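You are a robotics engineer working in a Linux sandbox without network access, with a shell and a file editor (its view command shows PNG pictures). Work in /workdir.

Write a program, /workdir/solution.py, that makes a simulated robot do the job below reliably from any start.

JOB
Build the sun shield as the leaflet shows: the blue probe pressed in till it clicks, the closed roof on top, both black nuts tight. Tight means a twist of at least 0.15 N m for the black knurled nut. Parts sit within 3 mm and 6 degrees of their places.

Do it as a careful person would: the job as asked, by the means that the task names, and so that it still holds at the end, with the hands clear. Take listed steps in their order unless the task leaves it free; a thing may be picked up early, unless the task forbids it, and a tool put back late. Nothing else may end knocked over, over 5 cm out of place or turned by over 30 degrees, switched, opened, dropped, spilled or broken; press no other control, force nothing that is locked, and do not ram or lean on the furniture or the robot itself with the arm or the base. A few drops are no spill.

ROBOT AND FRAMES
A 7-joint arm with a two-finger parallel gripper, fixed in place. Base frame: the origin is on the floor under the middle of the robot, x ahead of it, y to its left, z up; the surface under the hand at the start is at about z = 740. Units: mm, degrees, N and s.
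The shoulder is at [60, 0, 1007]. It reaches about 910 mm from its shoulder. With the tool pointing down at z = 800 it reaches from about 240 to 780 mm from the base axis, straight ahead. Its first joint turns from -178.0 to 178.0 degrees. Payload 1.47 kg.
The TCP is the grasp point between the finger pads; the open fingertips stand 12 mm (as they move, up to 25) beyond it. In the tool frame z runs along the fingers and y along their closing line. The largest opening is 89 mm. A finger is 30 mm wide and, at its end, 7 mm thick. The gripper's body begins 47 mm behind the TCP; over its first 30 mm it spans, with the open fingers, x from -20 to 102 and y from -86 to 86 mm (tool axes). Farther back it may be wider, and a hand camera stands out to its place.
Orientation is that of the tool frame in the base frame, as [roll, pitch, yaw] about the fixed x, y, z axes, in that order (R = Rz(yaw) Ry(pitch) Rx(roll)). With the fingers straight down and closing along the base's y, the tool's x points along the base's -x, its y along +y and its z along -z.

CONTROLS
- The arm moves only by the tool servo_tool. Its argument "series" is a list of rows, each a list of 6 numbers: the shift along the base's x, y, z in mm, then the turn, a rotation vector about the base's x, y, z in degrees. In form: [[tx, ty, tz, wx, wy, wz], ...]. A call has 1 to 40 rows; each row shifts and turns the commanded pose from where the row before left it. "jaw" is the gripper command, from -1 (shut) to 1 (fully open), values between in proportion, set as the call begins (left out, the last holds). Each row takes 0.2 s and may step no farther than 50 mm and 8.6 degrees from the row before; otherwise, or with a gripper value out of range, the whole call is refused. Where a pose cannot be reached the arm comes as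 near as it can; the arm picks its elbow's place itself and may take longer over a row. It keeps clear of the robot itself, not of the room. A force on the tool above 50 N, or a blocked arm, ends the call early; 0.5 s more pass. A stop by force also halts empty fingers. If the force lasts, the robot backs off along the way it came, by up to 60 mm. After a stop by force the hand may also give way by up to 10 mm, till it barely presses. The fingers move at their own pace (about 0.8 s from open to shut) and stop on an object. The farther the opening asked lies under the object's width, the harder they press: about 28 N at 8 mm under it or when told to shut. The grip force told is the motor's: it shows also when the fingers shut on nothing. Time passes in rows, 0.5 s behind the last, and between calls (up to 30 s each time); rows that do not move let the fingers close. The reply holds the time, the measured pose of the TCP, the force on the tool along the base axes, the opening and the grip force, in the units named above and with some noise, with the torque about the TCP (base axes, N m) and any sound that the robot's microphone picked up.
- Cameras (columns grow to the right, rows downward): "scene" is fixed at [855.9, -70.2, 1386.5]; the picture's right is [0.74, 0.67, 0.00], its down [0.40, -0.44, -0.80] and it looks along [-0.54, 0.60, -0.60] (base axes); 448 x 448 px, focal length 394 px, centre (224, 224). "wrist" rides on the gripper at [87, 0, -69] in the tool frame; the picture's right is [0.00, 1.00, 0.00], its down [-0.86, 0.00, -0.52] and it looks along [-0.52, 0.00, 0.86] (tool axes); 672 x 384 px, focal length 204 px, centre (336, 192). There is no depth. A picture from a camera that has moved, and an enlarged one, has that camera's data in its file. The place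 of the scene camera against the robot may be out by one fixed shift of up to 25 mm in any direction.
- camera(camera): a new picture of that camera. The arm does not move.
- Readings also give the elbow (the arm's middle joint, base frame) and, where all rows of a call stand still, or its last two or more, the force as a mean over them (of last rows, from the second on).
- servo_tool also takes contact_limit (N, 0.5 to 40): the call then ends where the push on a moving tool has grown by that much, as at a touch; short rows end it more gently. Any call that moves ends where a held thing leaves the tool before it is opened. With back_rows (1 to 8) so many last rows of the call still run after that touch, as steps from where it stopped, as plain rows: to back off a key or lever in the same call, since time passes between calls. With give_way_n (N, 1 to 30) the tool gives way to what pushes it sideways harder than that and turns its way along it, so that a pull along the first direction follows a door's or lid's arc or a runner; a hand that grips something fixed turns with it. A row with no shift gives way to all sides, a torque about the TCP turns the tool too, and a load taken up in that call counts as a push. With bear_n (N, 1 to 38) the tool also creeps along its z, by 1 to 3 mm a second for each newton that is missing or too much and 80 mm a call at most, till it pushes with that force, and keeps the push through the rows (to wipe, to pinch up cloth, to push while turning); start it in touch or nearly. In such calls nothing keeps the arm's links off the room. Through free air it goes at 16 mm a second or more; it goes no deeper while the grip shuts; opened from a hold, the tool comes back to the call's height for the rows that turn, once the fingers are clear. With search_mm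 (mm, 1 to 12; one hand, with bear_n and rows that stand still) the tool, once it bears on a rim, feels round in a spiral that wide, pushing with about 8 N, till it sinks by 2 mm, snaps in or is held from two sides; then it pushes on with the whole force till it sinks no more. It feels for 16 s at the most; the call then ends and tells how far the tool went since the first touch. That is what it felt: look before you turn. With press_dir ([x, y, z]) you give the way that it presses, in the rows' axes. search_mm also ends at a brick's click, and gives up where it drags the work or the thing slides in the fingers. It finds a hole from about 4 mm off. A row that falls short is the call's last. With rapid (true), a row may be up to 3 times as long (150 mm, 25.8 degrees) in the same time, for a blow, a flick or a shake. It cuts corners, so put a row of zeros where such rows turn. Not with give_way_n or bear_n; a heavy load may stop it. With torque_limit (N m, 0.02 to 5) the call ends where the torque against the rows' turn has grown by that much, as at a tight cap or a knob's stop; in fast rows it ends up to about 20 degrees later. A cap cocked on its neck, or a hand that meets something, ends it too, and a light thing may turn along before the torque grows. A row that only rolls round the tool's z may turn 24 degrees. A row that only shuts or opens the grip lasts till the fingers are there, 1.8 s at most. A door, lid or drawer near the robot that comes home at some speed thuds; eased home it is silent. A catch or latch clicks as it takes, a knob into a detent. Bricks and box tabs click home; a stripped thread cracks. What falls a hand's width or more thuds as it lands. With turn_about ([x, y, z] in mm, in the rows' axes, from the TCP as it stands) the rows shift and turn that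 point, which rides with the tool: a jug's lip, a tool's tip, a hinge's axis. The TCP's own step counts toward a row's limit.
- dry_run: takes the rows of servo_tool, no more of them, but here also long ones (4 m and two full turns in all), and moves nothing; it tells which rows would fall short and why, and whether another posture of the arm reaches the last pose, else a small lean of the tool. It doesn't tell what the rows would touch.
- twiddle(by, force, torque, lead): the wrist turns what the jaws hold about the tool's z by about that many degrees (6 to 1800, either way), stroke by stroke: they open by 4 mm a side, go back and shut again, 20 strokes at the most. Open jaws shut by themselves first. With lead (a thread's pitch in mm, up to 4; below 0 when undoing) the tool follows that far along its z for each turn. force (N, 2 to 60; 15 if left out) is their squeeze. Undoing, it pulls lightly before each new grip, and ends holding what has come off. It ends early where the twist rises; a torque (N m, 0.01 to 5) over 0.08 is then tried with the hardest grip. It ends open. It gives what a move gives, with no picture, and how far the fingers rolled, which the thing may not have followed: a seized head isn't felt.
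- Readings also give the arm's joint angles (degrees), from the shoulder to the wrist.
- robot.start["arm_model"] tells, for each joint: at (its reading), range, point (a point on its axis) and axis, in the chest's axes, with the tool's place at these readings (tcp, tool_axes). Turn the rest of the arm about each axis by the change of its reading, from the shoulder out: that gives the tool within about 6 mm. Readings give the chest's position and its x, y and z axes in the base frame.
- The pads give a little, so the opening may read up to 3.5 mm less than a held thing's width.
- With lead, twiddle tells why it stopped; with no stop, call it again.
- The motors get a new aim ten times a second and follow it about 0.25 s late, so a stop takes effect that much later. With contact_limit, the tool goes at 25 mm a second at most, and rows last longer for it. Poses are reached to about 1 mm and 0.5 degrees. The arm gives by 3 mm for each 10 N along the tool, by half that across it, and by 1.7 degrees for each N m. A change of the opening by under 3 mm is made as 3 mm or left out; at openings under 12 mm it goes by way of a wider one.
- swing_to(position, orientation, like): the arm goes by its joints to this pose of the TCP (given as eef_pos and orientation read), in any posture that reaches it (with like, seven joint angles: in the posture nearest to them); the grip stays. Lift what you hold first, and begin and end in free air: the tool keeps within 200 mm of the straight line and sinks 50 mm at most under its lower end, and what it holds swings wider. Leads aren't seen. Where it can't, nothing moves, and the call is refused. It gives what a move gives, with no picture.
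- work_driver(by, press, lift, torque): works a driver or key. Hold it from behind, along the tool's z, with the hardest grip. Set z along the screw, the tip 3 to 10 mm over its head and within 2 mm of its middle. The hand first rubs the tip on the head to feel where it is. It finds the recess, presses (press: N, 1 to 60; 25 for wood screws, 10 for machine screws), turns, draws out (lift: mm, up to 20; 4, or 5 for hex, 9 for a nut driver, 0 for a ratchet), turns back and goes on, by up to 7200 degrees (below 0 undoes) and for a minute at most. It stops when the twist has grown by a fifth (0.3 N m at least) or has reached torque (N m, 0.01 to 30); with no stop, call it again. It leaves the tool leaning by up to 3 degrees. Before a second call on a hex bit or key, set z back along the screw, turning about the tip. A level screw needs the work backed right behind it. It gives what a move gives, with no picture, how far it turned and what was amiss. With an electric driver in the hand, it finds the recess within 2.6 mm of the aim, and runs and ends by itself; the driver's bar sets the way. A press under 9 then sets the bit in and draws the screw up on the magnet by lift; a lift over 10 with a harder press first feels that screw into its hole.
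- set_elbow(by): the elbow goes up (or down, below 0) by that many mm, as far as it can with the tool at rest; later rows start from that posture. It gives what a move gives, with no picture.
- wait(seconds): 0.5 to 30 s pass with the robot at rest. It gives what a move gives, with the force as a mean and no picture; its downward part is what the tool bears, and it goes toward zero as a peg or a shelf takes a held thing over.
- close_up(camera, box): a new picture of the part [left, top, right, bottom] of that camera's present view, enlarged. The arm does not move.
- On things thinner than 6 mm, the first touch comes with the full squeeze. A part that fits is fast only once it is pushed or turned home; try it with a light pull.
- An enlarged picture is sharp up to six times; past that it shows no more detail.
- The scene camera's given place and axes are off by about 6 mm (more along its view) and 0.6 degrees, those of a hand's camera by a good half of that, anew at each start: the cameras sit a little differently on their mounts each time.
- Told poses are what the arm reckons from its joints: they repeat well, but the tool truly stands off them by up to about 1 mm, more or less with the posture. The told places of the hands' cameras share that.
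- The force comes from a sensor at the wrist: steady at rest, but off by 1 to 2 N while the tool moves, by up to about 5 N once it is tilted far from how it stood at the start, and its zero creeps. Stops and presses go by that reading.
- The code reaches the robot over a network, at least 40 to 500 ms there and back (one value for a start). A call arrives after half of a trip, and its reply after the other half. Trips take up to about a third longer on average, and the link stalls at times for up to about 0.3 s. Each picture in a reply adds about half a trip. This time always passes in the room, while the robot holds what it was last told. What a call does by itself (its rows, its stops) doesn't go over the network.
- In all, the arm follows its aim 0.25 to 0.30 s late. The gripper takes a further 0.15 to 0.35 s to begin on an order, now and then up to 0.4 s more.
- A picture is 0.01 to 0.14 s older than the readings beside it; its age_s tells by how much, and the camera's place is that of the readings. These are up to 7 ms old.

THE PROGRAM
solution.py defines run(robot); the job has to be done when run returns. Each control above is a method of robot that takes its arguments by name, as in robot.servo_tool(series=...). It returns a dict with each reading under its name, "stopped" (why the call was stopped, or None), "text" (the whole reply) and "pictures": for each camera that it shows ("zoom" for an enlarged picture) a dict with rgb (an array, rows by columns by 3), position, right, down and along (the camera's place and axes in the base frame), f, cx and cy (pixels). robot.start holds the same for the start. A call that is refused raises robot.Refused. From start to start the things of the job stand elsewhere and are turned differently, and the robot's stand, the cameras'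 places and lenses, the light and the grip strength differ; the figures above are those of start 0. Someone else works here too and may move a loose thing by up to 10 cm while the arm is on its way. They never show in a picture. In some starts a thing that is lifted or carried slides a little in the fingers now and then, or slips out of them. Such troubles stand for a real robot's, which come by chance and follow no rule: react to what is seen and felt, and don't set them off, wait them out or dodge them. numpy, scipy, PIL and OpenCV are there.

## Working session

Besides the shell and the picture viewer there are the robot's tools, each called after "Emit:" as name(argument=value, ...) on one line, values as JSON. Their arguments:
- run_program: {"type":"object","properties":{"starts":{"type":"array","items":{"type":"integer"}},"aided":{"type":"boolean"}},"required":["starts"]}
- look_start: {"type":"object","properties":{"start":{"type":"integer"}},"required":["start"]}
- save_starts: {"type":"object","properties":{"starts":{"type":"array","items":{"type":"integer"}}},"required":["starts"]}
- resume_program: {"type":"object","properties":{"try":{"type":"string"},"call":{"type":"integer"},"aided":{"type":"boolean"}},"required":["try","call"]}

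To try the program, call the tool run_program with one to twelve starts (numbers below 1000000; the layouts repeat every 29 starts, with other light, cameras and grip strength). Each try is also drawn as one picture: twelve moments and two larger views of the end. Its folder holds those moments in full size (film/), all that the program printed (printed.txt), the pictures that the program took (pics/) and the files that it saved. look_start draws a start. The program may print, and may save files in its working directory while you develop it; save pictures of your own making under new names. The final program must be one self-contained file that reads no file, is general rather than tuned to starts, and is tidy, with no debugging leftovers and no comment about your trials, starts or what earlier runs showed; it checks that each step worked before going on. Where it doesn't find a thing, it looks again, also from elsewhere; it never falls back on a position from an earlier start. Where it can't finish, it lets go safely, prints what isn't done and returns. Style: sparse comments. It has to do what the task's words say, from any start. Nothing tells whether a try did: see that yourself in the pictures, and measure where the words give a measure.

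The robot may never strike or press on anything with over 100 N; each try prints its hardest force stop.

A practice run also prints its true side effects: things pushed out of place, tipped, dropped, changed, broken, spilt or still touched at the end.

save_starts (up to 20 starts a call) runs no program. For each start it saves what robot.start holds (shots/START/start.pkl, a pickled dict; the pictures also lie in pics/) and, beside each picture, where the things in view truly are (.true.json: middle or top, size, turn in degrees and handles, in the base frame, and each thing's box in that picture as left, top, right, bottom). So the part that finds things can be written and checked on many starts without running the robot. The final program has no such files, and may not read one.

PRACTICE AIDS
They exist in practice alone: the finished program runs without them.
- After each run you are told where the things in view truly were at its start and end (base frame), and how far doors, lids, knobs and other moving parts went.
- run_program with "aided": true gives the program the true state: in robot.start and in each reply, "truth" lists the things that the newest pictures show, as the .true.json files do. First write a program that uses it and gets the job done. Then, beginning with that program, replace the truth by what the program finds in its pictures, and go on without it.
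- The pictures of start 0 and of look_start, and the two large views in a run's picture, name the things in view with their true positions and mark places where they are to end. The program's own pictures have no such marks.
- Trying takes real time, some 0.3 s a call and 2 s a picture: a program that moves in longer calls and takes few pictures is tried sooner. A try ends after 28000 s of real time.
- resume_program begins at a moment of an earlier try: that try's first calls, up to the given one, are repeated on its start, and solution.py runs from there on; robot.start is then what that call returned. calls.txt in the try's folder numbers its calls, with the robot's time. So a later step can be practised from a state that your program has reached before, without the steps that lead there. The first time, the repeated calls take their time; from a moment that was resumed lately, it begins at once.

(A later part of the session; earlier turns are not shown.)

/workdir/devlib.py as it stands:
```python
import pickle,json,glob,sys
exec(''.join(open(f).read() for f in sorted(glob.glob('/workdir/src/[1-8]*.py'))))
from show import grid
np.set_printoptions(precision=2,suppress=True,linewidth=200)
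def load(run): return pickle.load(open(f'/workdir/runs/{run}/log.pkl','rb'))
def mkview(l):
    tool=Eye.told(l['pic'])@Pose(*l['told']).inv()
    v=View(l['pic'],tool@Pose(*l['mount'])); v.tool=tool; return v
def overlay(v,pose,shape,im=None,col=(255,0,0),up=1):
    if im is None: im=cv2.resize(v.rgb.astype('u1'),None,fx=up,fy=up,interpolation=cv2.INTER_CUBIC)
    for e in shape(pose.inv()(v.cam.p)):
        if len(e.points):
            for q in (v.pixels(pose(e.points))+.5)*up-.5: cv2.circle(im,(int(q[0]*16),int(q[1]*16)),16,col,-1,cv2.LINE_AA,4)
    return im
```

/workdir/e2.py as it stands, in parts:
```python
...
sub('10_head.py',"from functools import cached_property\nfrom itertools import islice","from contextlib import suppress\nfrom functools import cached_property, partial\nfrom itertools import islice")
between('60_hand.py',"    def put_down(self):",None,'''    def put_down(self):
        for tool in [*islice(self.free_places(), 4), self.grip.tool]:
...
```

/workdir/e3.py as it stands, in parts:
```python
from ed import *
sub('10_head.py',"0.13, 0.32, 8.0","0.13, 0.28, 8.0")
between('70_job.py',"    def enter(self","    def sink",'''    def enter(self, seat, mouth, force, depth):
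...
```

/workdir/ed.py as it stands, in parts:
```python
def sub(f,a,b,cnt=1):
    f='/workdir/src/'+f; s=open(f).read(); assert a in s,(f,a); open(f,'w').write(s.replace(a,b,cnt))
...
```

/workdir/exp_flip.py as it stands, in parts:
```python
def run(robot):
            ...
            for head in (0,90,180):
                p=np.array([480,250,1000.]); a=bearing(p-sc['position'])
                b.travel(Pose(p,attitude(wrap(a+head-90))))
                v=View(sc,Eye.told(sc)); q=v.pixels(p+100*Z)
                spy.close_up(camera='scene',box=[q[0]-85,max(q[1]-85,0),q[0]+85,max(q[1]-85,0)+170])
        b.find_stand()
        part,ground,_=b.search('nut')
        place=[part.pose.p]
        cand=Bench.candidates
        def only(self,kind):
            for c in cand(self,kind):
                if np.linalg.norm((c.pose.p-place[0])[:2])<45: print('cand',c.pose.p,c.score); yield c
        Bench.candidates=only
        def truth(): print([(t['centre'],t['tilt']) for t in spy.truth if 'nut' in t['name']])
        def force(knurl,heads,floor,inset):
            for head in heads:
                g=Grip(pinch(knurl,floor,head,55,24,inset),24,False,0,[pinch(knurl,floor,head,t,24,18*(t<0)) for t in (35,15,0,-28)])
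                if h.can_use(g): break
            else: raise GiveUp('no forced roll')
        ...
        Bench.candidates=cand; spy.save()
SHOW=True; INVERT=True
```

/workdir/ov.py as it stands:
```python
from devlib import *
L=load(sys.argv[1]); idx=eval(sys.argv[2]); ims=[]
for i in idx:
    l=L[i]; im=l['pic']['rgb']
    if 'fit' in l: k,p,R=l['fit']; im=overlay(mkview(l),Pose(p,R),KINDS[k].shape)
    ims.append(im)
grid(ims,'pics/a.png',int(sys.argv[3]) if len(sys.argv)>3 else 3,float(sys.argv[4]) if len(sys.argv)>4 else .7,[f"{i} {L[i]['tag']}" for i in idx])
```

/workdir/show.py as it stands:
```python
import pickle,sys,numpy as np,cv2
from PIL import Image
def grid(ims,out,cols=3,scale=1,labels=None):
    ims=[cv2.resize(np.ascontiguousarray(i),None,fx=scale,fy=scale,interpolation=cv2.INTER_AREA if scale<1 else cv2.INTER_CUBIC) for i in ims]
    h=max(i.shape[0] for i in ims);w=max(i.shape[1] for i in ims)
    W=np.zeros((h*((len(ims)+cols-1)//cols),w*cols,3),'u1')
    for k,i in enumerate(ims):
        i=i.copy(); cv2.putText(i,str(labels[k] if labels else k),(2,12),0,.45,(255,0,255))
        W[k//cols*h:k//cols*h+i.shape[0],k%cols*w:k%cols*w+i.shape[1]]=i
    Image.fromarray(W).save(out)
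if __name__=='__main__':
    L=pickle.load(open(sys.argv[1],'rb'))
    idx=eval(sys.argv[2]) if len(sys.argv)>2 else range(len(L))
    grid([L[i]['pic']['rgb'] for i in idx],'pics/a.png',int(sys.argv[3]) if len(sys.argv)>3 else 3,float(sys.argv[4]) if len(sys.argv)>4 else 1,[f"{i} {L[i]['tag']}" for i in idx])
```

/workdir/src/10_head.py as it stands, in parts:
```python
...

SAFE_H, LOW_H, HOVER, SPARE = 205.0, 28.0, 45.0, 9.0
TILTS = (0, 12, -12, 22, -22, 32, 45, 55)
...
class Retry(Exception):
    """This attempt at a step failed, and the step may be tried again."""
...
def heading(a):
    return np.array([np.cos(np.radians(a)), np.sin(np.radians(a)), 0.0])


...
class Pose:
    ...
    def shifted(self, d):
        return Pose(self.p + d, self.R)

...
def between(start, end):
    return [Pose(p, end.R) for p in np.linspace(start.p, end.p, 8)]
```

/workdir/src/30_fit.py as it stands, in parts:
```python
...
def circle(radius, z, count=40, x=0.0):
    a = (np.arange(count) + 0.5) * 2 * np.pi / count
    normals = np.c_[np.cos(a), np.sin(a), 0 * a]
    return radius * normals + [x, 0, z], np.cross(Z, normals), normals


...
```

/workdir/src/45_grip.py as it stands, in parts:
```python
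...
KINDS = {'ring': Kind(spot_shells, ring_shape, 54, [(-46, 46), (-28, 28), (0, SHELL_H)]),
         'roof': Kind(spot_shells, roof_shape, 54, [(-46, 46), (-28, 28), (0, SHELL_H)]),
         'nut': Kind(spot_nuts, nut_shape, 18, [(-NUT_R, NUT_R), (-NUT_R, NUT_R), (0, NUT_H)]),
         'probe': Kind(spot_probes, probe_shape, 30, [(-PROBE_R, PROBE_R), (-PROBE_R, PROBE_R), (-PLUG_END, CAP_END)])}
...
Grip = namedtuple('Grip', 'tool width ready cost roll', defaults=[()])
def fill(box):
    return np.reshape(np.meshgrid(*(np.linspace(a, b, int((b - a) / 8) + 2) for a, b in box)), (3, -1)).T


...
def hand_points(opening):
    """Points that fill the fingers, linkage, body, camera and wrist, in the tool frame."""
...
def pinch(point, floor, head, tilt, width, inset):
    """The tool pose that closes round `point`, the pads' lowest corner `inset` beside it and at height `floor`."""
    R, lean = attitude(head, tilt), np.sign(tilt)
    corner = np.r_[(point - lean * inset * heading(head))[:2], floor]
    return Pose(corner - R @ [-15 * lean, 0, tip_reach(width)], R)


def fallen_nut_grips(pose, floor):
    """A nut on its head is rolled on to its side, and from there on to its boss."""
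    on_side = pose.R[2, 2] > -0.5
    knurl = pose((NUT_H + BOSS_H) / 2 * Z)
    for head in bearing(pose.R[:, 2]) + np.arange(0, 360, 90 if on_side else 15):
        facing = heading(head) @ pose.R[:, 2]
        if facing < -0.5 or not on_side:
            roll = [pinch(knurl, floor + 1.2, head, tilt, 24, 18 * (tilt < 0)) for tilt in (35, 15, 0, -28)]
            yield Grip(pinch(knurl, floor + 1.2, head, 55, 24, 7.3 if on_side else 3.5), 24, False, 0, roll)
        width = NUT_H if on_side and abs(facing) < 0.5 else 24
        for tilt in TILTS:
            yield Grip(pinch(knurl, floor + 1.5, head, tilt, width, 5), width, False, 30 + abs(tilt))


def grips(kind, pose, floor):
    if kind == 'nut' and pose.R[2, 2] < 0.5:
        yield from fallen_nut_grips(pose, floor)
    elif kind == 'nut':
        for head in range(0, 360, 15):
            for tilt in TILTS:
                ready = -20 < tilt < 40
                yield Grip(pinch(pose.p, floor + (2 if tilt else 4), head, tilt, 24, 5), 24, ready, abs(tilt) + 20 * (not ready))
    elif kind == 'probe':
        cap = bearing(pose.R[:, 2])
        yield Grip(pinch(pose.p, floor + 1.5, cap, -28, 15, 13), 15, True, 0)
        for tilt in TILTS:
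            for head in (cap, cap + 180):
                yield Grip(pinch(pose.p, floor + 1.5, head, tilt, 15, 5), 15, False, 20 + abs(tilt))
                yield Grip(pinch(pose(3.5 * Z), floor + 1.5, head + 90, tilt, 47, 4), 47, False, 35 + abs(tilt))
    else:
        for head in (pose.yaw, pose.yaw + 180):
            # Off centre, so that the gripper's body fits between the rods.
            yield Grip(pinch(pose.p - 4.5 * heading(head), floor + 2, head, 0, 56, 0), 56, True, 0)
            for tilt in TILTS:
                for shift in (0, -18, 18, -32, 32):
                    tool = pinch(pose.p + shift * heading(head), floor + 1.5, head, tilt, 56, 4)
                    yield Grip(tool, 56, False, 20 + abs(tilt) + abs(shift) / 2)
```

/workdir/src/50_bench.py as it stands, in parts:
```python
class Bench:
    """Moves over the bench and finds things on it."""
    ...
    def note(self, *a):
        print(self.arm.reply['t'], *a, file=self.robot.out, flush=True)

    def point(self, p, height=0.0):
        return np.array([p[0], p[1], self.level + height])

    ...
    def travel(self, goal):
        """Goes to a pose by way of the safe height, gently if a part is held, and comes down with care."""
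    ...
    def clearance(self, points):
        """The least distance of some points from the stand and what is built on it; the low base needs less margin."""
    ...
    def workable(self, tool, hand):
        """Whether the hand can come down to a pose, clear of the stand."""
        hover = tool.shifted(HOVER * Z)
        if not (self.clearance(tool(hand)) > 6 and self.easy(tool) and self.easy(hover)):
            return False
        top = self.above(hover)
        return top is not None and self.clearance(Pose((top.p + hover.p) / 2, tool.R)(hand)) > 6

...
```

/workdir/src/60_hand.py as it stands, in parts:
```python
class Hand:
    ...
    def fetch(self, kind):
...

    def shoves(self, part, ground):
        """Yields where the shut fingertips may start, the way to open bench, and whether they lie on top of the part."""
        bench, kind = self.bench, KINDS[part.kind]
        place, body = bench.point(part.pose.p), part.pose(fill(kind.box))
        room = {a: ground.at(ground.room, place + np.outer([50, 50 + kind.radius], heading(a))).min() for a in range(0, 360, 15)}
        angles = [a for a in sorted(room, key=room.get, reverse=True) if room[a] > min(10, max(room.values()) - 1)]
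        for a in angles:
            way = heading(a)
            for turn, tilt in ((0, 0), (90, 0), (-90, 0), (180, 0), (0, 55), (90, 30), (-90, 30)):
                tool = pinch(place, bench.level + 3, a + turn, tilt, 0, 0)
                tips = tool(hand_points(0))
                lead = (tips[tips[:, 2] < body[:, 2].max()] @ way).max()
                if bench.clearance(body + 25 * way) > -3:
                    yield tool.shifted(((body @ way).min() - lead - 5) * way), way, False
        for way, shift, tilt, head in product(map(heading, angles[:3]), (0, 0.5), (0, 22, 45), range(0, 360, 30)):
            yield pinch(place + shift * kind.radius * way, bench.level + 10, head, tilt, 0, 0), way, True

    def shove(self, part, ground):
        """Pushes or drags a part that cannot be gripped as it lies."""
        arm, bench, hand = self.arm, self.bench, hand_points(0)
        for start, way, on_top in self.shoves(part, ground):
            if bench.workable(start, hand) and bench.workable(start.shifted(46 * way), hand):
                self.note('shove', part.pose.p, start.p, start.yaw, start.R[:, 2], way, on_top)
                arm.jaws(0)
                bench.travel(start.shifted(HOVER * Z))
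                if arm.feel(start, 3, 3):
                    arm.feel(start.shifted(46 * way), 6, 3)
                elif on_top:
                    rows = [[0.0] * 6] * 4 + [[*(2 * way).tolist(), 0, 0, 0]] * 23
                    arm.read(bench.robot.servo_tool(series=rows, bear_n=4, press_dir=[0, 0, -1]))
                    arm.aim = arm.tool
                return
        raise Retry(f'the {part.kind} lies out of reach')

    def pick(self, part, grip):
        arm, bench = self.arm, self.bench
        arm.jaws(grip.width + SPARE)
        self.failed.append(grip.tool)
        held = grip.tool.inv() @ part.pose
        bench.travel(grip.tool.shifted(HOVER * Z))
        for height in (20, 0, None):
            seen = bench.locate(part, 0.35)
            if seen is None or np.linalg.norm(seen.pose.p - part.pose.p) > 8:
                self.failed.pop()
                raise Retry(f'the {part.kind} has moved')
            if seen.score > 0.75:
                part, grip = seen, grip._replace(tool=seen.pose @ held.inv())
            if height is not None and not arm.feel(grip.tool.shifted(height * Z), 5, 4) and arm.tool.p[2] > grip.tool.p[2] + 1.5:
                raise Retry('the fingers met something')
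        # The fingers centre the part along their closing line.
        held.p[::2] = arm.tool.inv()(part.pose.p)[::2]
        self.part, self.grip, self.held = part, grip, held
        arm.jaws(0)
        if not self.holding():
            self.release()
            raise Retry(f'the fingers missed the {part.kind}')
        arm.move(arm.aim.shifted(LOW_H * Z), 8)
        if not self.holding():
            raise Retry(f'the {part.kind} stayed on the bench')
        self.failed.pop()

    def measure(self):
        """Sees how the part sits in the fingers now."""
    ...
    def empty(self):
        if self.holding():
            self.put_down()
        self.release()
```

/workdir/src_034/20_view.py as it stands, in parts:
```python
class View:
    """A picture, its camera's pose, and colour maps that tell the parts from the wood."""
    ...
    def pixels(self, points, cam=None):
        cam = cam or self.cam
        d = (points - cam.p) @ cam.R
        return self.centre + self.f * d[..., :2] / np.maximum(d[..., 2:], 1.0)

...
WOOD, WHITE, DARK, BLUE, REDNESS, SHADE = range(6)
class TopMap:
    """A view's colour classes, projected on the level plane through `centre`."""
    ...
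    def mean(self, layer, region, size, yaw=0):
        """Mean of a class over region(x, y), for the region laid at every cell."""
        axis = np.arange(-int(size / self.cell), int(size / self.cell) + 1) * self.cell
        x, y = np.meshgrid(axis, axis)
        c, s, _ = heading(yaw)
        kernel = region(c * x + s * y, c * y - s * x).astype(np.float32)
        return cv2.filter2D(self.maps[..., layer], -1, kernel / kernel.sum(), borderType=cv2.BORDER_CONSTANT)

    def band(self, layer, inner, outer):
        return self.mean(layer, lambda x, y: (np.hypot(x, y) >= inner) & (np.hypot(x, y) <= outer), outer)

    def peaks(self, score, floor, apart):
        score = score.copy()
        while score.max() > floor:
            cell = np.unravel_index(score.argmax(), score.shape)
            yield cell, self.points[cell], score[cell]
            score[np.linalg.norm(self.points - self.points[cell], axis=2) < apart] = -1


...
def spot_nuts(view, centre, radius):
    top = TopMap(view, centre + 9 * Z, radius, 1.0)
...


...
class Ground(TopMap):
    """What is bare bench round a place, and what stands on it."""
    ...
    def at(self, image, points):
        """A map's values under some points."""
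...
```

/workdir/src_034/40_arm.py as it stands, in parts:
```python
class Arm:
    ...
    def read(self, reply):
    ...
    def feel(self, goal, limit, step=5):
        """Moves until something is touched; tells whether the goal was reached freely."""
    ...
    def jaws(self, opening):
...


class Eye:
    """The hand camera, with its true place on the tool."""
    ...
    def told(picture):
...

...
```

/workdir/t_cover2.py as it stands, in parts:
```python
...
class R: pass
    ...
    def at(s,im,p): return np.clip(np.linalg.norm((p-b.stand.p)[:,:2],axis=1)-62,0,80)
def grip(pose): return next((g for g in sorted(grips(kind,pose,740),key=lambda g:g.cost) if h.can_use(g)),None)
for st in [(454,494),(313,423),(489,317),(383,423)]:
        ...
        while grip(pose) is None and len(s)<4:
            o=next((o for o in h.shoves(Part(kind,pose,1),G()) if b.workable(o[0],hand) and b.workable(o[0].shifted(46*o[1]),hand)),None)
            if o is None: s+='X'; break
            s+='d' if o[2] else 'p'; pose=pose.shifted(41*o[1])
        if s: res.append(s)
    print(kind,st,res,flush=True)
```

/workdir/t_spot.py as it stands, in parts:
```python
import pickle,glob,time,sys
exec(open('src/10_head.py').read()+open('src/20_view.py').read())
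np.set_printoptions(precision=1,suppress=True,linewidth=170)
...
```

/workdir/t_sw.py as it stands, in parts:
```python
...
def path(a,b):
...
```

Emit:
run_program(starts=[154,150], aided=true)

```text
start 154: the program crashed; ended at 8 s after 3 calls; force stops 0; side effects: none; picture: runs/035_start154/film.png
truly, at the start (base frame, mm): white louvre ring middle [193.0, 586.0, 749.0], turned 62.0 degrees; white louvre ring middle [348.0, 640.0, 749.0], turned 42.0 degrees; white louvre ring middle [529.0, 475.0, 749.0], turned 29.0 degrees; white shield roof middle [308.0, 373.0, 749.0], turned 84.0 degrees; blue air probe middle [463.0, 573.0, 747.0], turned 3.0 degrees; black knurled nut middle [444.0, 306.0, 747.0], turned -36.0 degrees; black knurled nut middle [489.0, 393.0, 747.0], turned -43.0 degrees; wooden probe holder middle [397.0, 331.0, 747.0], turned -45.0 degrees; shield stand middle [383.0, 494.0, 805.0], turned -45.0 degrees
truly, at the end (base frame, mm): white louvre ring middle [193.0, 586.0, 749.0], turned 62.0 degrees; white louvre ring middle [348.0, 640.0, 749.0], turned 42.0 degrees; white louvre ring middle [529.0, 475.0, 749.0], turned 29.0 degrees; white shield roof middle [308.0, 373.0, 749.0], turned 84.0 degrees; blue air probe middle [463.0, 573.0, 747.0], turned 3.0 degrees; black knurled nut middle [444.0, 306.0, 747.0], turned -36.0 degrees; black knurled nut middle [489.0, 393.0, 747.0], turned -43.0 degrees; wooden probe holder middle [397.0, 331.0, 747.0], turned -45.0 degrees; shield stand middle [383.0, 494.0, 805.0], turned -45.0 degrees
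Traceback (most recent call last):
  File "solution.py", line 1571, in run
    spy.close_up(camera='scene',box=[q[0]-85,max(q[1]-85,0),q[0]+85,max(q[1]-85,0)+170])
    ~~~~~~~~~~~~^^^^^^^^^^^^^^^^^^^^^^^^^^^^^^^^^^^^^^^^^^^^^^^^^^^^^^^^^^^^^^^^^^^^^^^^
  File "solution.py", line 1545, in call
    r=getattr(s._r,name)(**kw); s.n+=1
Refused: 451.0164701048395 is not a number from 0 to 448

During handling of the above exception, another exception occurred:

Traceback (most recent call last):
  File "solution.py", line 1600, in run
    Bench.candidates=cand; spy.save()
                     ^^^^
UnboundLocalError: cannot access local variable 'cand' where it is not associated with a value

start 150: the program crashed; ended at 148 s after 93 calls; force stops 0; side effects: sh nut is still touched; picture: runs/035_start150/film.png
truly, at the start (base frame, mm): white louvre ring middle [207.0, 510.0, 749.0], turned -42.0 degrees; white louvre ring middle [315.0, 550.0, 749.0], turned 57.0 degrees; white louvre ring middle [307.0, 330.0, 749.0], turned -44.0 degrees; white shield roof middle [479.0, 520.0, 749.0], turned 38.0 degrees; blue air probe middle [547.0, 332.0, 747.0], turned -21.0 degrees; black knurled nut middle [269.0, 433.0, 747.0], turned -58.0 degrees; black knurled nut middle [524.0, 290.0, 747.0], turned 140.0 degrees; shield stand middle [419.0, 387.0, 805.0], turned -45.0 degrees; wooden probe holder middle [433.0, 225.0, 747.0], turned -45.0 degrees; scrap tray middle [329.0, 718.0, 754.0], turned -45.0 degrees
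truly, at the end (base frame, mm): white louvre ring middle [207.0, 510.0, 749.0], turned -42.0 degrees; white louvre ring middle [315.0, 550.0, 749.0], turned 57.0 degrees; white louvre ring middle [307.0, 330.0, 749.0], turned -44.0 degrees; white shield roof middle [479.0, 520.0, 749.0], turned 38.0 degrees; blue air probe middle [547.0, 332.0, 747.0], turned -21.0 degrees; black knurled nut middle [269.0, 433.0, 747.0], turned -58.0 degrees; black knurled nut middle [528.0, 302.0, 752.0], turned 46.0 degrees; wooden probe holder middle [433.0, 225.0, 747.0], turned -45.0 degrees; shield stand middle [419.0, 387.0, 805.0], turned -45.0 degrees; shield leaflet middle [665.0, 651.0, 873.0], turned -49.0 degrees
forced 92.12291699075641 23.2
cand [523.34 289.51 741.5 ] 0.6473015
side? [523.59 282.16 753.5 ] [-0.04  1.    0.  ] 0.8979591836734694 True
[([269.0, 433.0, 747.0], 0), ([523.0, 288.0, 752.0], 90)]
forced 92.16585387630592 23.2
cand [522.34 293.51 741.5 ] 0.9492707
inverted? [522.99 293.32 755.5 ] [ 0. -0. -1.] 0.97 True
[([269.0, 433.0, 747.0], 0), ([523.0, 292.0, 747.0], 180)]
cand [522.34 293.51 741.5 ] 0.9527166
Traceback (most recent call last):
  File "solution.py", line 1597, in run
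    h.fetch('nut'); h.measure(); print('held',h.held.p,h.held.R[:,2]); truth()
    ~~~~~~~^^^^^^^
  File "solution.py", line 1036, in fetch
    self.roll_over()
    ~~~~~~~~~~~~~~^^
  File "solution.py", line 1243, in roll_over
    self.set_down_here()
    ~~~~~~~~~~~~~~~~~~^^
  File "solution.py", line 1248, in set_down_here
    self.touch_down(self.arm.aim)
    ~~~~~~~~~~~~~~~^^^^^^^^^^^^^^
  File "solution.py", line 1595, in td
    r=pd(self,tool); place[0]=(arm.tool@self.held).p; print('touch down',r); return r
  File "solution.py", line 1225, in touch_down
    self.arm.feel(tool.shifted((self.bench.level - tool(corners)[:, 2].min()) * Z), 4, 3)
    ~~~~~~~~~~~~~^^^^^^^^^^^^^^^^^^^^^^^^^^^^^^^^^^^^^^^^^^^^^^^^^^^^^^^^^^^^^^^^^^^^^^^^
  File "solution.py", line 595, in feel
    self.read(self.robot.servo_tool(series=self.rows(goal, step), contact_limit=limit))
    ~~~~~~~~~^^^^^^^^^^^^^^^^^^^^^^^^^^^^^^^^^^^^^^^^^^^^^^^^^^^^^^^^^^^^^^^^^^^^^^^^^^
  File "solution.py", line 518, in read
    raise Retry('it slipped out of the fingers')
<run_path>.Retry: it slipped out of the fingers
```

```bash
cd /workdir && tail -32 runs/035_start150/trace.txt | cut -c1-300; cat > t_hand.py <<'E'
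from devlib import *
L=load('035_start150'); ims=[]
for l in L[:3]:
    v=View(l['pic'],Eye.told(l['pic'])); s=l['state']; tool=Pose(s['eef_pos'],Rotation.from_euler('xyz',s['orientation'],degrees=True).as_matrix())
    im=cv2.resize(l['pic']['rgb'],None,fx=1.4,fy=1.4)
    ims.append(im.copy())
    for q in (v.pixels(tool(hand_points(33)))+.5)*1.4-.5: cv2.circle(im,(int(q[0]),int(q[1])),0,(255,0,0),-1)
    ims.append(im)
grid(ims[::2]+ims[1::2],'pics/a.png',3,1,['']*6)
print(len(L),[l['tag'] for l in L])
E
python3 t_hand.py
```

```text
68 112.0 servo go<rise<roll_over  [522.1, 307.7, 946.6] [179.9, 28.0, 92.1] F [0.7, 0.4, -1.2] [-0.15, 0.09, -0.05] w 33.2 0.1 [ 63  36 -29  77  -6  88 -55] 
69 114.0 swing swing<travel<look_down  [377.7, 343.3, 1071.0] [-179.8, -16.0, 47.2] F [-0.5, -0.2, 0.6] [0.01, -0.07, -0.01] w 33.2 0.1 [ 46 -15   1 120   1  59   0] 
70    pic 23 wide<candidates<only
71 116.3 swing swing<travel<look_down  [472.0, 260.0, 946.4] [180.0, -15.8, 32.4] F [-0.2, 0.1, 0.8] [-0.04, -0.01, 0.0] w 33.2 0.0 [ 38  -5  -5 132  -1  38   0] 
72    pic 24 close<locate<search
116.3 locate nut [522.99 293.32 755.5 ] [ 0.65 -0.19 14.  ] [ 0. -0. -1.] 0.97
73    pic 25 wide<search<run
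74 118.1 swing swing<travel<look_down  [376.9, 344.2, 1071.1] [179.9, -16.3, 47.3] F [-0.5, -0.3, 0.0] [0.02, -0.06, 0.0] w 33.2 0.1 [ 44 -15   3 120   1  58  -1] 
75    pic 26 wide<candidates<only
76 120.1 swing swing<travel<look_down  [471.8, 259.5, 946.2] [-180.0, -15.7, 32.5] F [0.1, -0.1, 0.2] [-0.01, 0.02, 0.01] w 33.2 0.1 [ 36  -5  -4 132   0  38   0] 
77    pic 27 close<locate<search
120.1 locate nut [523.08 293.44 755.5 ] [ 0.74 -0.07 14.  ] [ 0. -0. -1.] 0.83
78    pic 28 wide<search<fetch
120.1 grip nut 24 False 4 0 1.2 62.18940936100062
79 121.9 servo hold_still<jaws<pick {'jaw': -0.26} [471.5, 259.9, 946.6] [179.9, -15.8, 32.6] F [0.01, -0.01, 0.37] [0.0, 0.02, 0.01] w 33.2 0.1 [ 36  -5  -4 132  -1  38   0] 
80 124.8 swing swing<travel<pick  [516.3, 280.0, 1001.9] [-179.9, -55.0, 62.2] F [-1.3, -1.3, 3.2] [-0.22, 0.05, -0.07] w 33.2 0.1 [  26   -7    0  134   83   30 -105] 
81 133.1 servo feel<travel<pick {'contact_limit': 6} [516.0, 280.2, 815.2] [-179.9, -55.0, 62.1] F [-1.3, -1.5, 3.3] [-0.23, 0.06, -0.04] w 33.2 0.1 [  25   18   -1  133  119   36 -148] 
82    pic 29 close<locate<pick
133.1 locate nut [523.08 293.04 755.5 ] [ 0.  -0.4  0. ] [ 0. -0. -1.] 0.87
83 135.4 servo feel<pick<fetch {'contact_limit': 5} [516.4, 279.3, 790.5] [-179.9, -55.0, 62.1] F [-1.0, -1.3, 2.9] [-0.2, 0.05, -0.04] w 33.2 0.1 [  25   22   -1  132  122   37 -152] 
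84    pic 30 close<locate<pick
135.4 locate nut [522.96 293.22 755.5 ] [-0.12  0.18  0.  ] [ 0. -0. -1.] 0.83
85 137.5 servo feel<pick<fetch {'contact_limit': 5} [515.8, 279.5, 770.3] [-179.9, -55.0, 62.2] F [-1.5, -1.3, 3.0] [-0.21, 0.02, -0.08] w 33.2 0.1 [  25   25   -2  131  124   39 -155] 
86    pic 31 close<locate<pick
137.5 locate nut [522.84 292.84 755.5 ] [-0.12 -0.38  0.  ] [ 0. -0. -1.] 0.67
87 139.0 servo hold_still<jaws<pick {'jaw': -1.0} [515.7, 279.5, 770.2] [-179.9, -55.0, 62.2] F [-1.48, -1.45, 3.09] [-0.2, 0.02, -0.08] w 24.0 27.2 [  25   25   -2  131  124   39 -155] 
88 140.5 servo go<move<pick  [515.6, 279.1, 798.1] [-179.9, -55.0, 62.2] F [-1.4, -1.3, 3.0] [-0.21, 0.03, -0.08] w 24.0 27.8 [  25   21   -1  132  121   37 -151] 
89 141.8 servo go<move<roll_over  [522.7, 291.0, 800.3] [-179.9, -34.8, 61.9] F [-1.2, -0.9, 1.6] [-0.02, -0.09, -0.05] w 23.2 27.7 [  31   21    1  126   83   16 -108] 
90 143.1 servo go<move<roll_over  [526.9, 299.8, 798.9] [179.9, -14.9, 62.4] F [-0.5, -0.2, 0.5] [0.02, -0.05, -0.01] w 23.2 28.0 [ 49  25 -18 120  33  27 -57] 
91 144.4 servo go<move<roll_over  [523.0, 292.6, 795.9] [-179.8, 0.0, 62.3] F [-0.3, 0.1, 0.5] [0.0, -0.03, 0.0] w 23.2 27.5 [ 55  30 -25 109  18  45 -42] 
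92 146.1 servo go<move<roll_over  [531.2, 306.8, 800.8] [179.9, 27.8, 62.3] F [0.0, 0.4, -0.5] [-0.09, 0.02, 0.03] w 23.2 28.1 [ 54  54 -26  69   7  86 -31] 
93 147.8 servo feel<touch_down<td {'contact_limit': 4} [531.2, 308.0, 791.2] [-180.0, 27.7, 62.4] F [0.2, 1.4, 1.4] [-0.05, 0.04, 0.01] w 0.0 21.3 [ 54  54 -25  69   7  85 -31] ['stopped in row 5: the held thing left the tool; the commanded pose is now the measured one']
32 ['3 <module>', '5 <module>', '7 <module>', '9 find_stand', '11 calibrate', '14 calibrate', '16 calibrate', '18 calibrate', '19 calibrate', '21 calibrate', '22 calibrate', '24 calibrate', '25 calibrate', '27 calibrate', '28 calibrate', '30 calibrate', '32 calibrate', '34 candidates', '36 locate', '37 search', '52 candidates', '54 locate', '55 search', '70 candidates', '72 locate', '73 search', '75 candidates', '77 locate', '78 search', '82 locate', '84 locate', '86 locate']
```

View /workdir/pics/a.png

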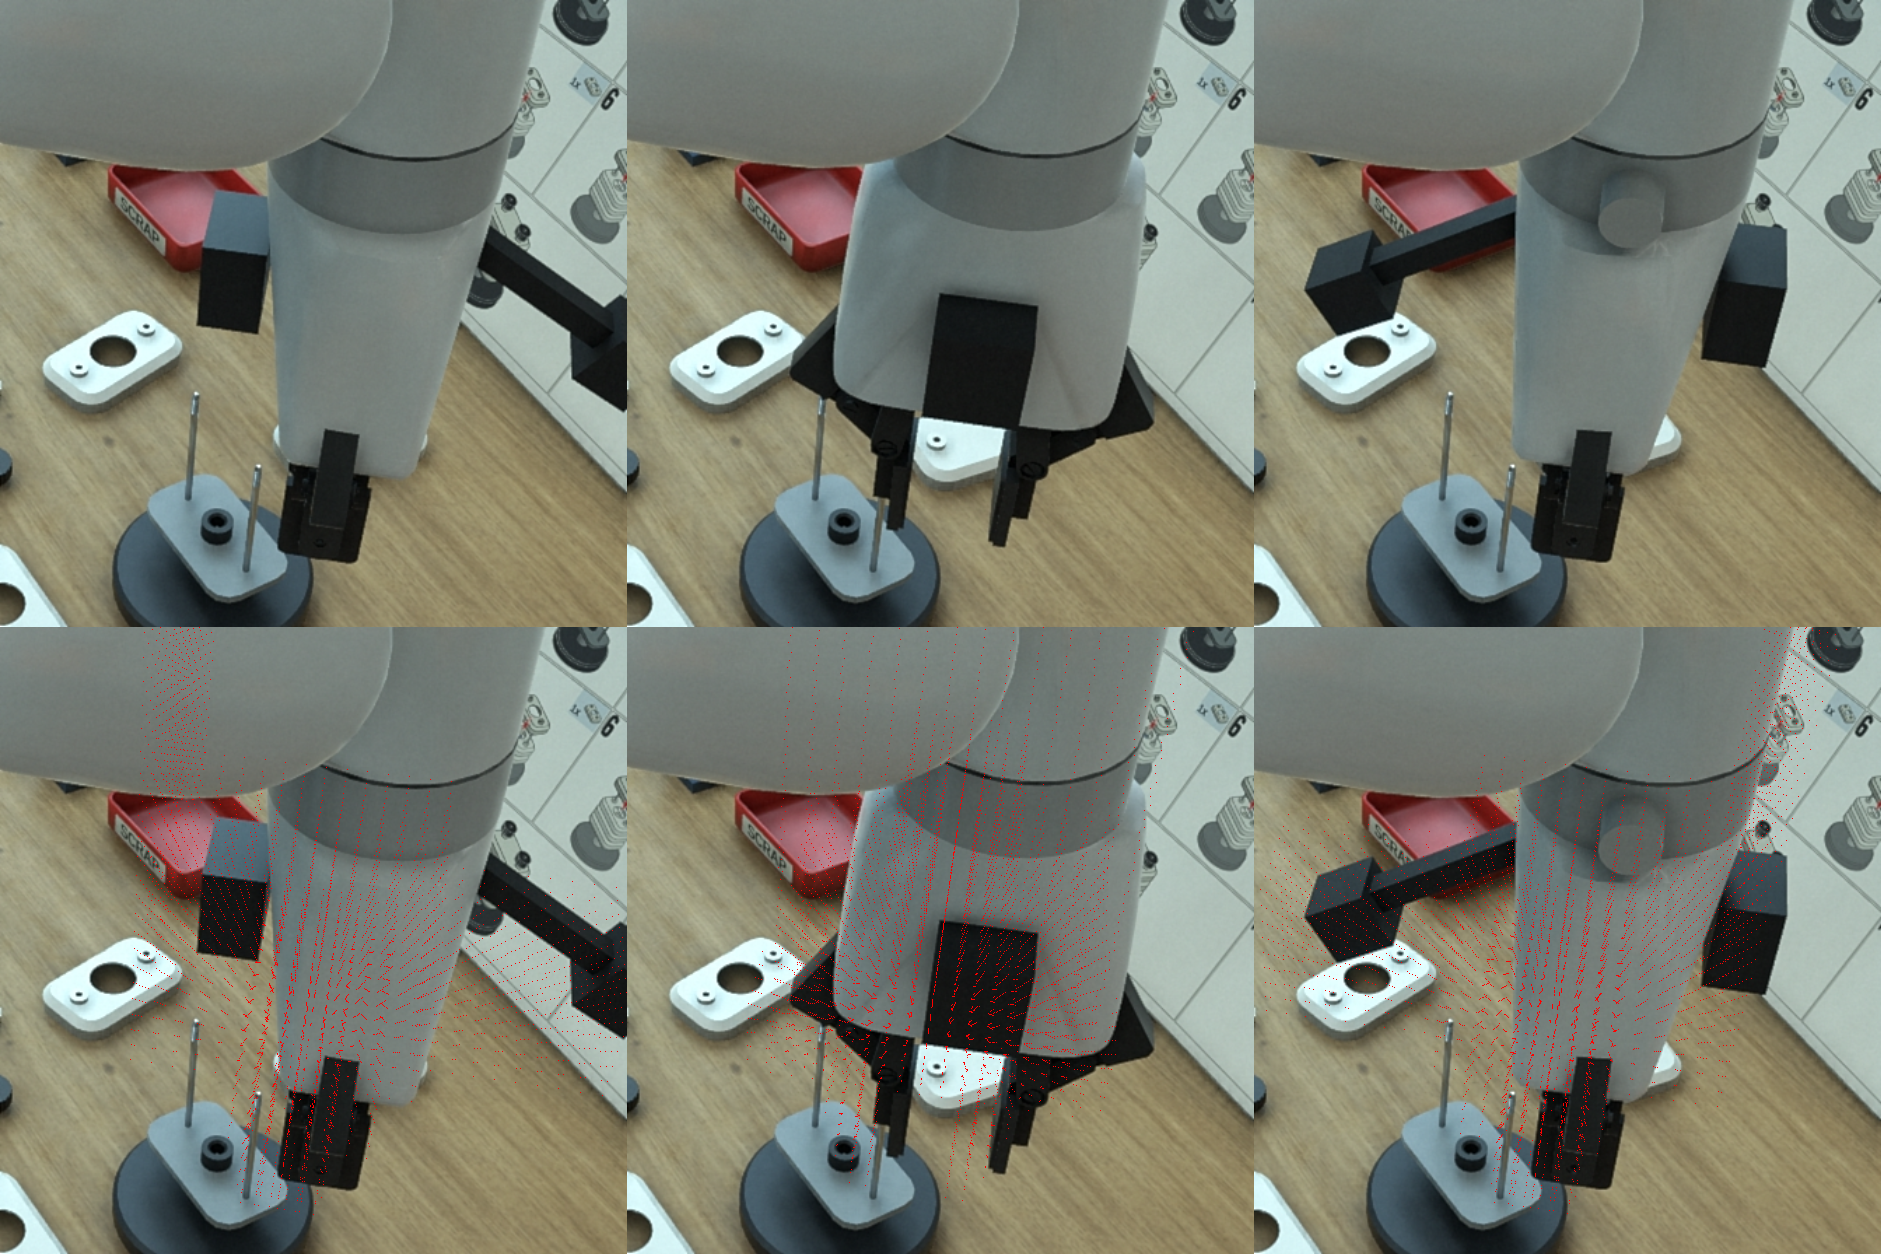

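```bash
cd /workdir && cat > t_nuts2.py <<'E'
from devlib import *
import os,collections
def spot(view,centre,radius):
    top = TopMap(view, centre + 9 * Z, radius, 1.0)
    score = top.band(DARK, 3, 11) - top.band(DARK, 16, 21) - 2 * top.band(BLUE, 0, 21)
    score[top.band(WOOD, 16, 24) < 0.35] = 0
    for _, p, s in top.peaks(score, 0.45, 20): yield p,s
C=collections.defaultdict(list)
for run in sys.argv[1:]:
    run=os.path.basename(run); L=load(run)
    for i,l in enumerate(L):
        if 'candidates' in l['tag'] and l['truth']:
            st=[t for t in l['truth'] if 'shield stand' in t['name']]
            if not st: continue
            st=np.r_[st[0]['centre'][:2],740]; v=mkview(l); g=Ground(v,st,420)
            for p,s in spot(v,st,420):
                if np.linalg.norm((p-st)[:2])<50 or np.hypot(p[0]-60,p[1])>880 or g.at(g.inland,p[None])[0]>28: continue
                t=min(l['truth'],key=lambda t:np.linalg.norm(np.array(t['centre'][:2])-p[:2])); d=np.linalg.norm(np.array(t['centre'][:2])-p[:2])
                C[t['name']+(' far' if d>15 else '')+(' side' if 'nut' in t['name'] and t['tilt']==90 else '')].append(round(float(s),2))
for k,v in C.items(): print(k,len(v),sorted(v)[:8],sorted(v)[-8:])
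E
python3 t_nuts2.py runs/034_start1{52,55,56,74,75,76,77,78,79,80} runs/035_start150; python3 ov.py 035_start150 "[21,24,29,31]" 2 1
```

```text
black knurled nut 166 [0.55, 0.67, 0.69, 0.9, 0.94, 0.95, 0.95, 0.95] [1.0, 1.0, 1.0, 1.0, 1.0, 1.0, 1.0, 1.0]
wooden probe holder far 111 [0.45, 0.46, 0.46, 0.46, 0.48, 0.48, 0.48, 0.48] [0.67, 0.68, 0.68, 0.69, 0.69, 0.7, 0.7, 0.72]
white louvre ring far 112 [0.45, 0.45, 0.45, 0.45, 0.45, 0.46, 0.46, 0.46] [0.68, 0.71, 0.71, 0.75, 0.78, 0.78, 0.8, 0.8]
black knurled nut far 86 [0.45, 0.46, 0.47, 0.47, 0.48, 0.48, 0.48, 0.49] [0.58, 0.58, 0.58, 0.58, 0.61, 0.63, 0.65, 0.65]
blue air probe far 14 [0.45, 0.45, 0.48, 0.48, 0.49, 0.49, 0.51, 0.54] [0.51, 0.54, 0.55, 0.56, 0.58, 0.61, 0.66, 0.8]
white shield roof far 14 [0.45, 0.45, 0.45, 0.46, 0.47, 0.51, 0.53, 0.53] [0.53, 0.53, 0.54, 0.57, 0.58, 0.6, 0.76, 0.8]
shield stand far 1 [0.47] [0.47]
black knurled nut side 1 [0.65] [0.65]
```

View /workdir/pics/a.png

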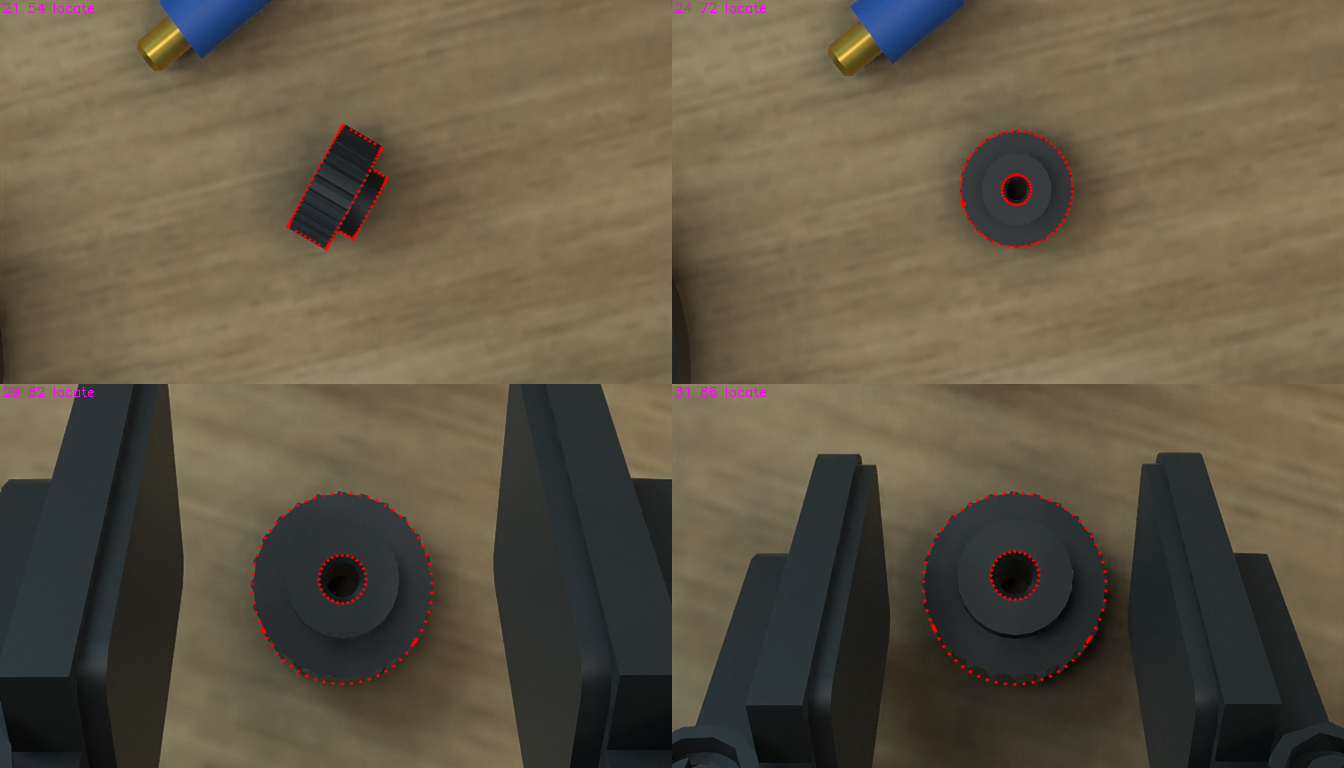

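```bash
cd /workdir && python3 - <<'E'
from ed import *
sub('20_view.py','''    score = top.band(DARK, 3, 11) - top.band(DARK, 16, 21) - 2 * top.band(BLUE, 0, 21)
''','''    on_side = np.max([top.mean(DARK, lambda x, y: (abs(x) < 10) & (abs(y) < 4.5), 12, yaw) for yaw in range(0, 180, 30)], 0)
    score = np.maximum(top.band(DARK, 3, 11) - top.band(DARK, 16, 21), on_side + top.band(WOOD, 15, 22) - 1.1)
    score -= 2 * top.band(BLUE, 0, 21)
''')
sub('45_grip.py','7.3 if on_side else 3.5), 24','4 * on_side), 24')
sub('45_grip.py','''pinch(knurl, floor + 1.2, head, 55''','''pinch(knurl, floor + 0.8, head, 55''')
sub('45_grip.py','''yield Grip(pinch(knurl, floor + 1.5, head, tilt, width, 5), width''','''yield Grip(pinch(knurl, floor + 1.5, head, tilt, width, 4 * (tilt < 40)), width''')
sub('45_grip.py','''                yield Grip(pinch(pose.p, floor + (2 if tilt else 4), head, tilt, 24, 5), 24, ready, abs(tilt) + 20 * (not ready))
''','''                tool = pinch(pose.p, floor + (2 if tilt else 4), head, tilt, 24, 5 * (tilt < 40))
                yield Grip(tool, 24, ready, abs(tilt) + 20 * (not ready))
''')
between('60_hand.py','    def shoves(self','    def pick(self','''    def shoves(self, part, ground):
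        """Yields where the shut fingertips may start, the way to open bench, and whether they lie on top of the part."""
        bench, kind = self.bench, KINDS[part.kind]
        place, body = bench.point(part.pose.p), part.pose(fill(kind.box))
        room = {a: ground.at(ground.room, place + np.outer([1, 2], SHOVE * heading(a))).min() for a in range(0, 360, 15)}
        angles = [a for a in sorted(room, key=room.get, reverse=True)
                  if room[a] > min(10, max(room.values()) - 1) and bench.clearance(body + 25 * heading(a)) > -3]
        for a, (turn, tilt) in product(angles, [(0, 0), (0, 55), *product((90, -90, 180), (0, 22, 45))]):
            tool, way = pinch(place, bench.level + 3, a + turn, tilt, 0, 0), heading(a)
            tips = tool(hand_points(0))
            lead = (tips[tips[:, 2] < body[:, 2].max()] @ way).max()
            yield tool.shifted(((body @ way).min() - lead - 5) * way), way, False
        for way, tilt, head in product(map(heading, angles), (0, 22, 45), range(0, 360, 30)):
            yield pinch(place + 0.4 * kind.radius * way, bench.level + 10, head, tilt, 0, 0), way, True

    def shove(self, part, ground):
        """Pushes or drags a part that cannot be gripped as it lies to a place where it can."""
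        arm, bench, hand = self.arm, self.bench, hand_points(0)

        @lru_cache
        def helps(*way):
            return any(map(self.can_use, grips(part.kind, part.pose.shifted((SHOVE - 5) * np.array(way)), bench.level)))

        for start, way, on_top in self.shoves(part, ground):
            end = start.shifted(SHOVE * way)
            if bench.workable(start, hand) and bench.workable(end, hand) and helps(*way):
                self.note('shove', part.pose.p, start.p, start.yaw, start.R[:, 2], way, on_top)
                arm.jaws(0)
                bench.travel(start.shifted(HOVER * Z))
                if arm.feel(start, 3, 3):
                    arm.feel(end, 6, 3)
                elif on_top:
                    rows = [[0.0] * 6] * 4 + [[*(SHOVE / 24 * way).tolist(), 0, 0, 0]] * 24
                    arm.read(bench.robot.servo_tool(series=rows, bear_n=4, press_dir=[0, 0, -1]))
                    arm.aim = arm.tool
                return
        raise Retry(f'the {part.kind} lies out of reach')

''')
sub('10_head.py','SAFE_H, LOW_H, HOVER, SPARE = 205.0, 28.0, 45.0, 9.0','SAFE_H, LOW_H, HOVER, SPARE, SHOVE = 205.0, 28.0, 45.0, 9.0, 48.0')
E
python3 - <<'E'
import re
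s=open('/workdir/t_nuts2.py').read()
s=s.replace("for p,s in spot(v,st,420):","for _,p,s in spot_nuts(v,st,420):\n                p=p.p+9*Z")
open('/workdir/t_nuts2.py','w').write(s)
s=open('/workdir/t_cover2.py').read()
s=s.replace("b.workable(o[0].shifted(46*o[1]),hand))","b.workable(o[0].shifted(48*o[1]),hand) and ok(pose,o[1]))").replace("def grip(pose)","cache={}\ndef ok(pose,way):\n    k=(*pose.p,*way)\n    if k not in cache: cache[k]=grip(pose.shifted(43*way)) is not None\n    return cache[k]\ndef grip(pose)").replace("41*o[1]","43*o[1]").replace("s=''\n","s=''; import time; t0=time.time()\n").replace("res.append(s)","res.append(s+'%d'%(time.time()-t0))")
open('/workdir/t_cover2.py','w').write(s)
E
(python3 t_nuts2.py runs/034_start1{52,55,56,74,75,76,77,78,79,80} runs/035_start150; timeout 400 python3 t_cover2.py nut 4 150) & (timeout 400 python3 t_cover2.py roof 3 150; timeout 150 python3 t_cover2.py probe 0 150); wait
```

```text
black knurled nut 165 [0.67, 0.69, 0.9, 0.94, 0.95, 0.95, 0.95, 0.95] [1.0, 1.0, 1.0, 1.0, 1.0, 1.0, 1.0, 1.0]
wooden probe holder far 14 [0.64, 0.65, 0.65, 0.66, 0.67, 0.67, 0.67, 0.68] [0.67, 0.68, 0.68, 0.69, 0.69, 0.7, 0.7, 0.72]
white louvre ring far 12 [0.64, 0.65, 0.66, 0.67, 0.68, 0.71, 0.71, 0.75] [0.68, 0.71, 0.71, 0.75, 0.78, 0.78, 0.8, 0.8]
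blue air probe far 2 [0.66, 0.8] [0.66, 0.8]
black knurled nut far 2 [0.65, 0.65] [0.65, 0.65]
white shield roof far 2 [0.76, 0.8] [0.76, 0.8]
black knurled nut side 1 [0.88] [0.88]
nut (454, 494) ['d0', 'X7', 'X8', 'd0', 'X1', 'd0', 'X6', 'd2', 'd0', 'X3', 'X8', 'd0', 'd1']
nut (313, 423) ['d0']
nut (489, 317) ['d0', 'd0', 'X2', 'd0', 'd0', 'd0', 'd0', 'd1', 'd1', 'd0', 'd0', 'd0', 'd0']
nut (383, 423) ['d3', 'd0', 'd1', 'd0', 'd2', 'd2', 'd1', 'd1']
roof (454, 494) ['p0', 'X37', 'X50', 'X49', 'X32', 'X10', 'X52', 'p0', 'X52', 'p7']
roof (313, 423) ['p0']
roof (489, 317) ['p0', 'p0']
roof (383, 423) ['p0']
probe (454, 494) ['d1', 'p0', 'd2', 'd1', 'p1', 'p0']
probe (313, 423) []
probe (489, 317) ['p0', 'p0', 'p0', 'p0', 'p0', 'p0']
probe (383, 423) ['p0', 'p0', 'p0']
```

```bash
cd /workdir && python3 - <<'E'
from ed import *
sub('45_grip.py','24, 5 * (tilt < 40))','24, 5)')
s=open('exp_flip.py').read().replace('SHOW=True','SHOW=False').replace("    try:\n        if SHOW","    cand=Bench.candidates\n    try:\n        if SHOW").replace("        cand=Bench.candidates\n        def only","        def only")
s=s.replace("        h.fetch('nut'); h.measure();","""        for k in range(3):
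            try: h.empty(); h.fetch('nut'); break
            except Retry as e: print('retry',e)
        h.measure();""")
open('exp_flip.py','w').write(s)
E
sh mk.sh exp_flip.py
```

```text
(no output)
```

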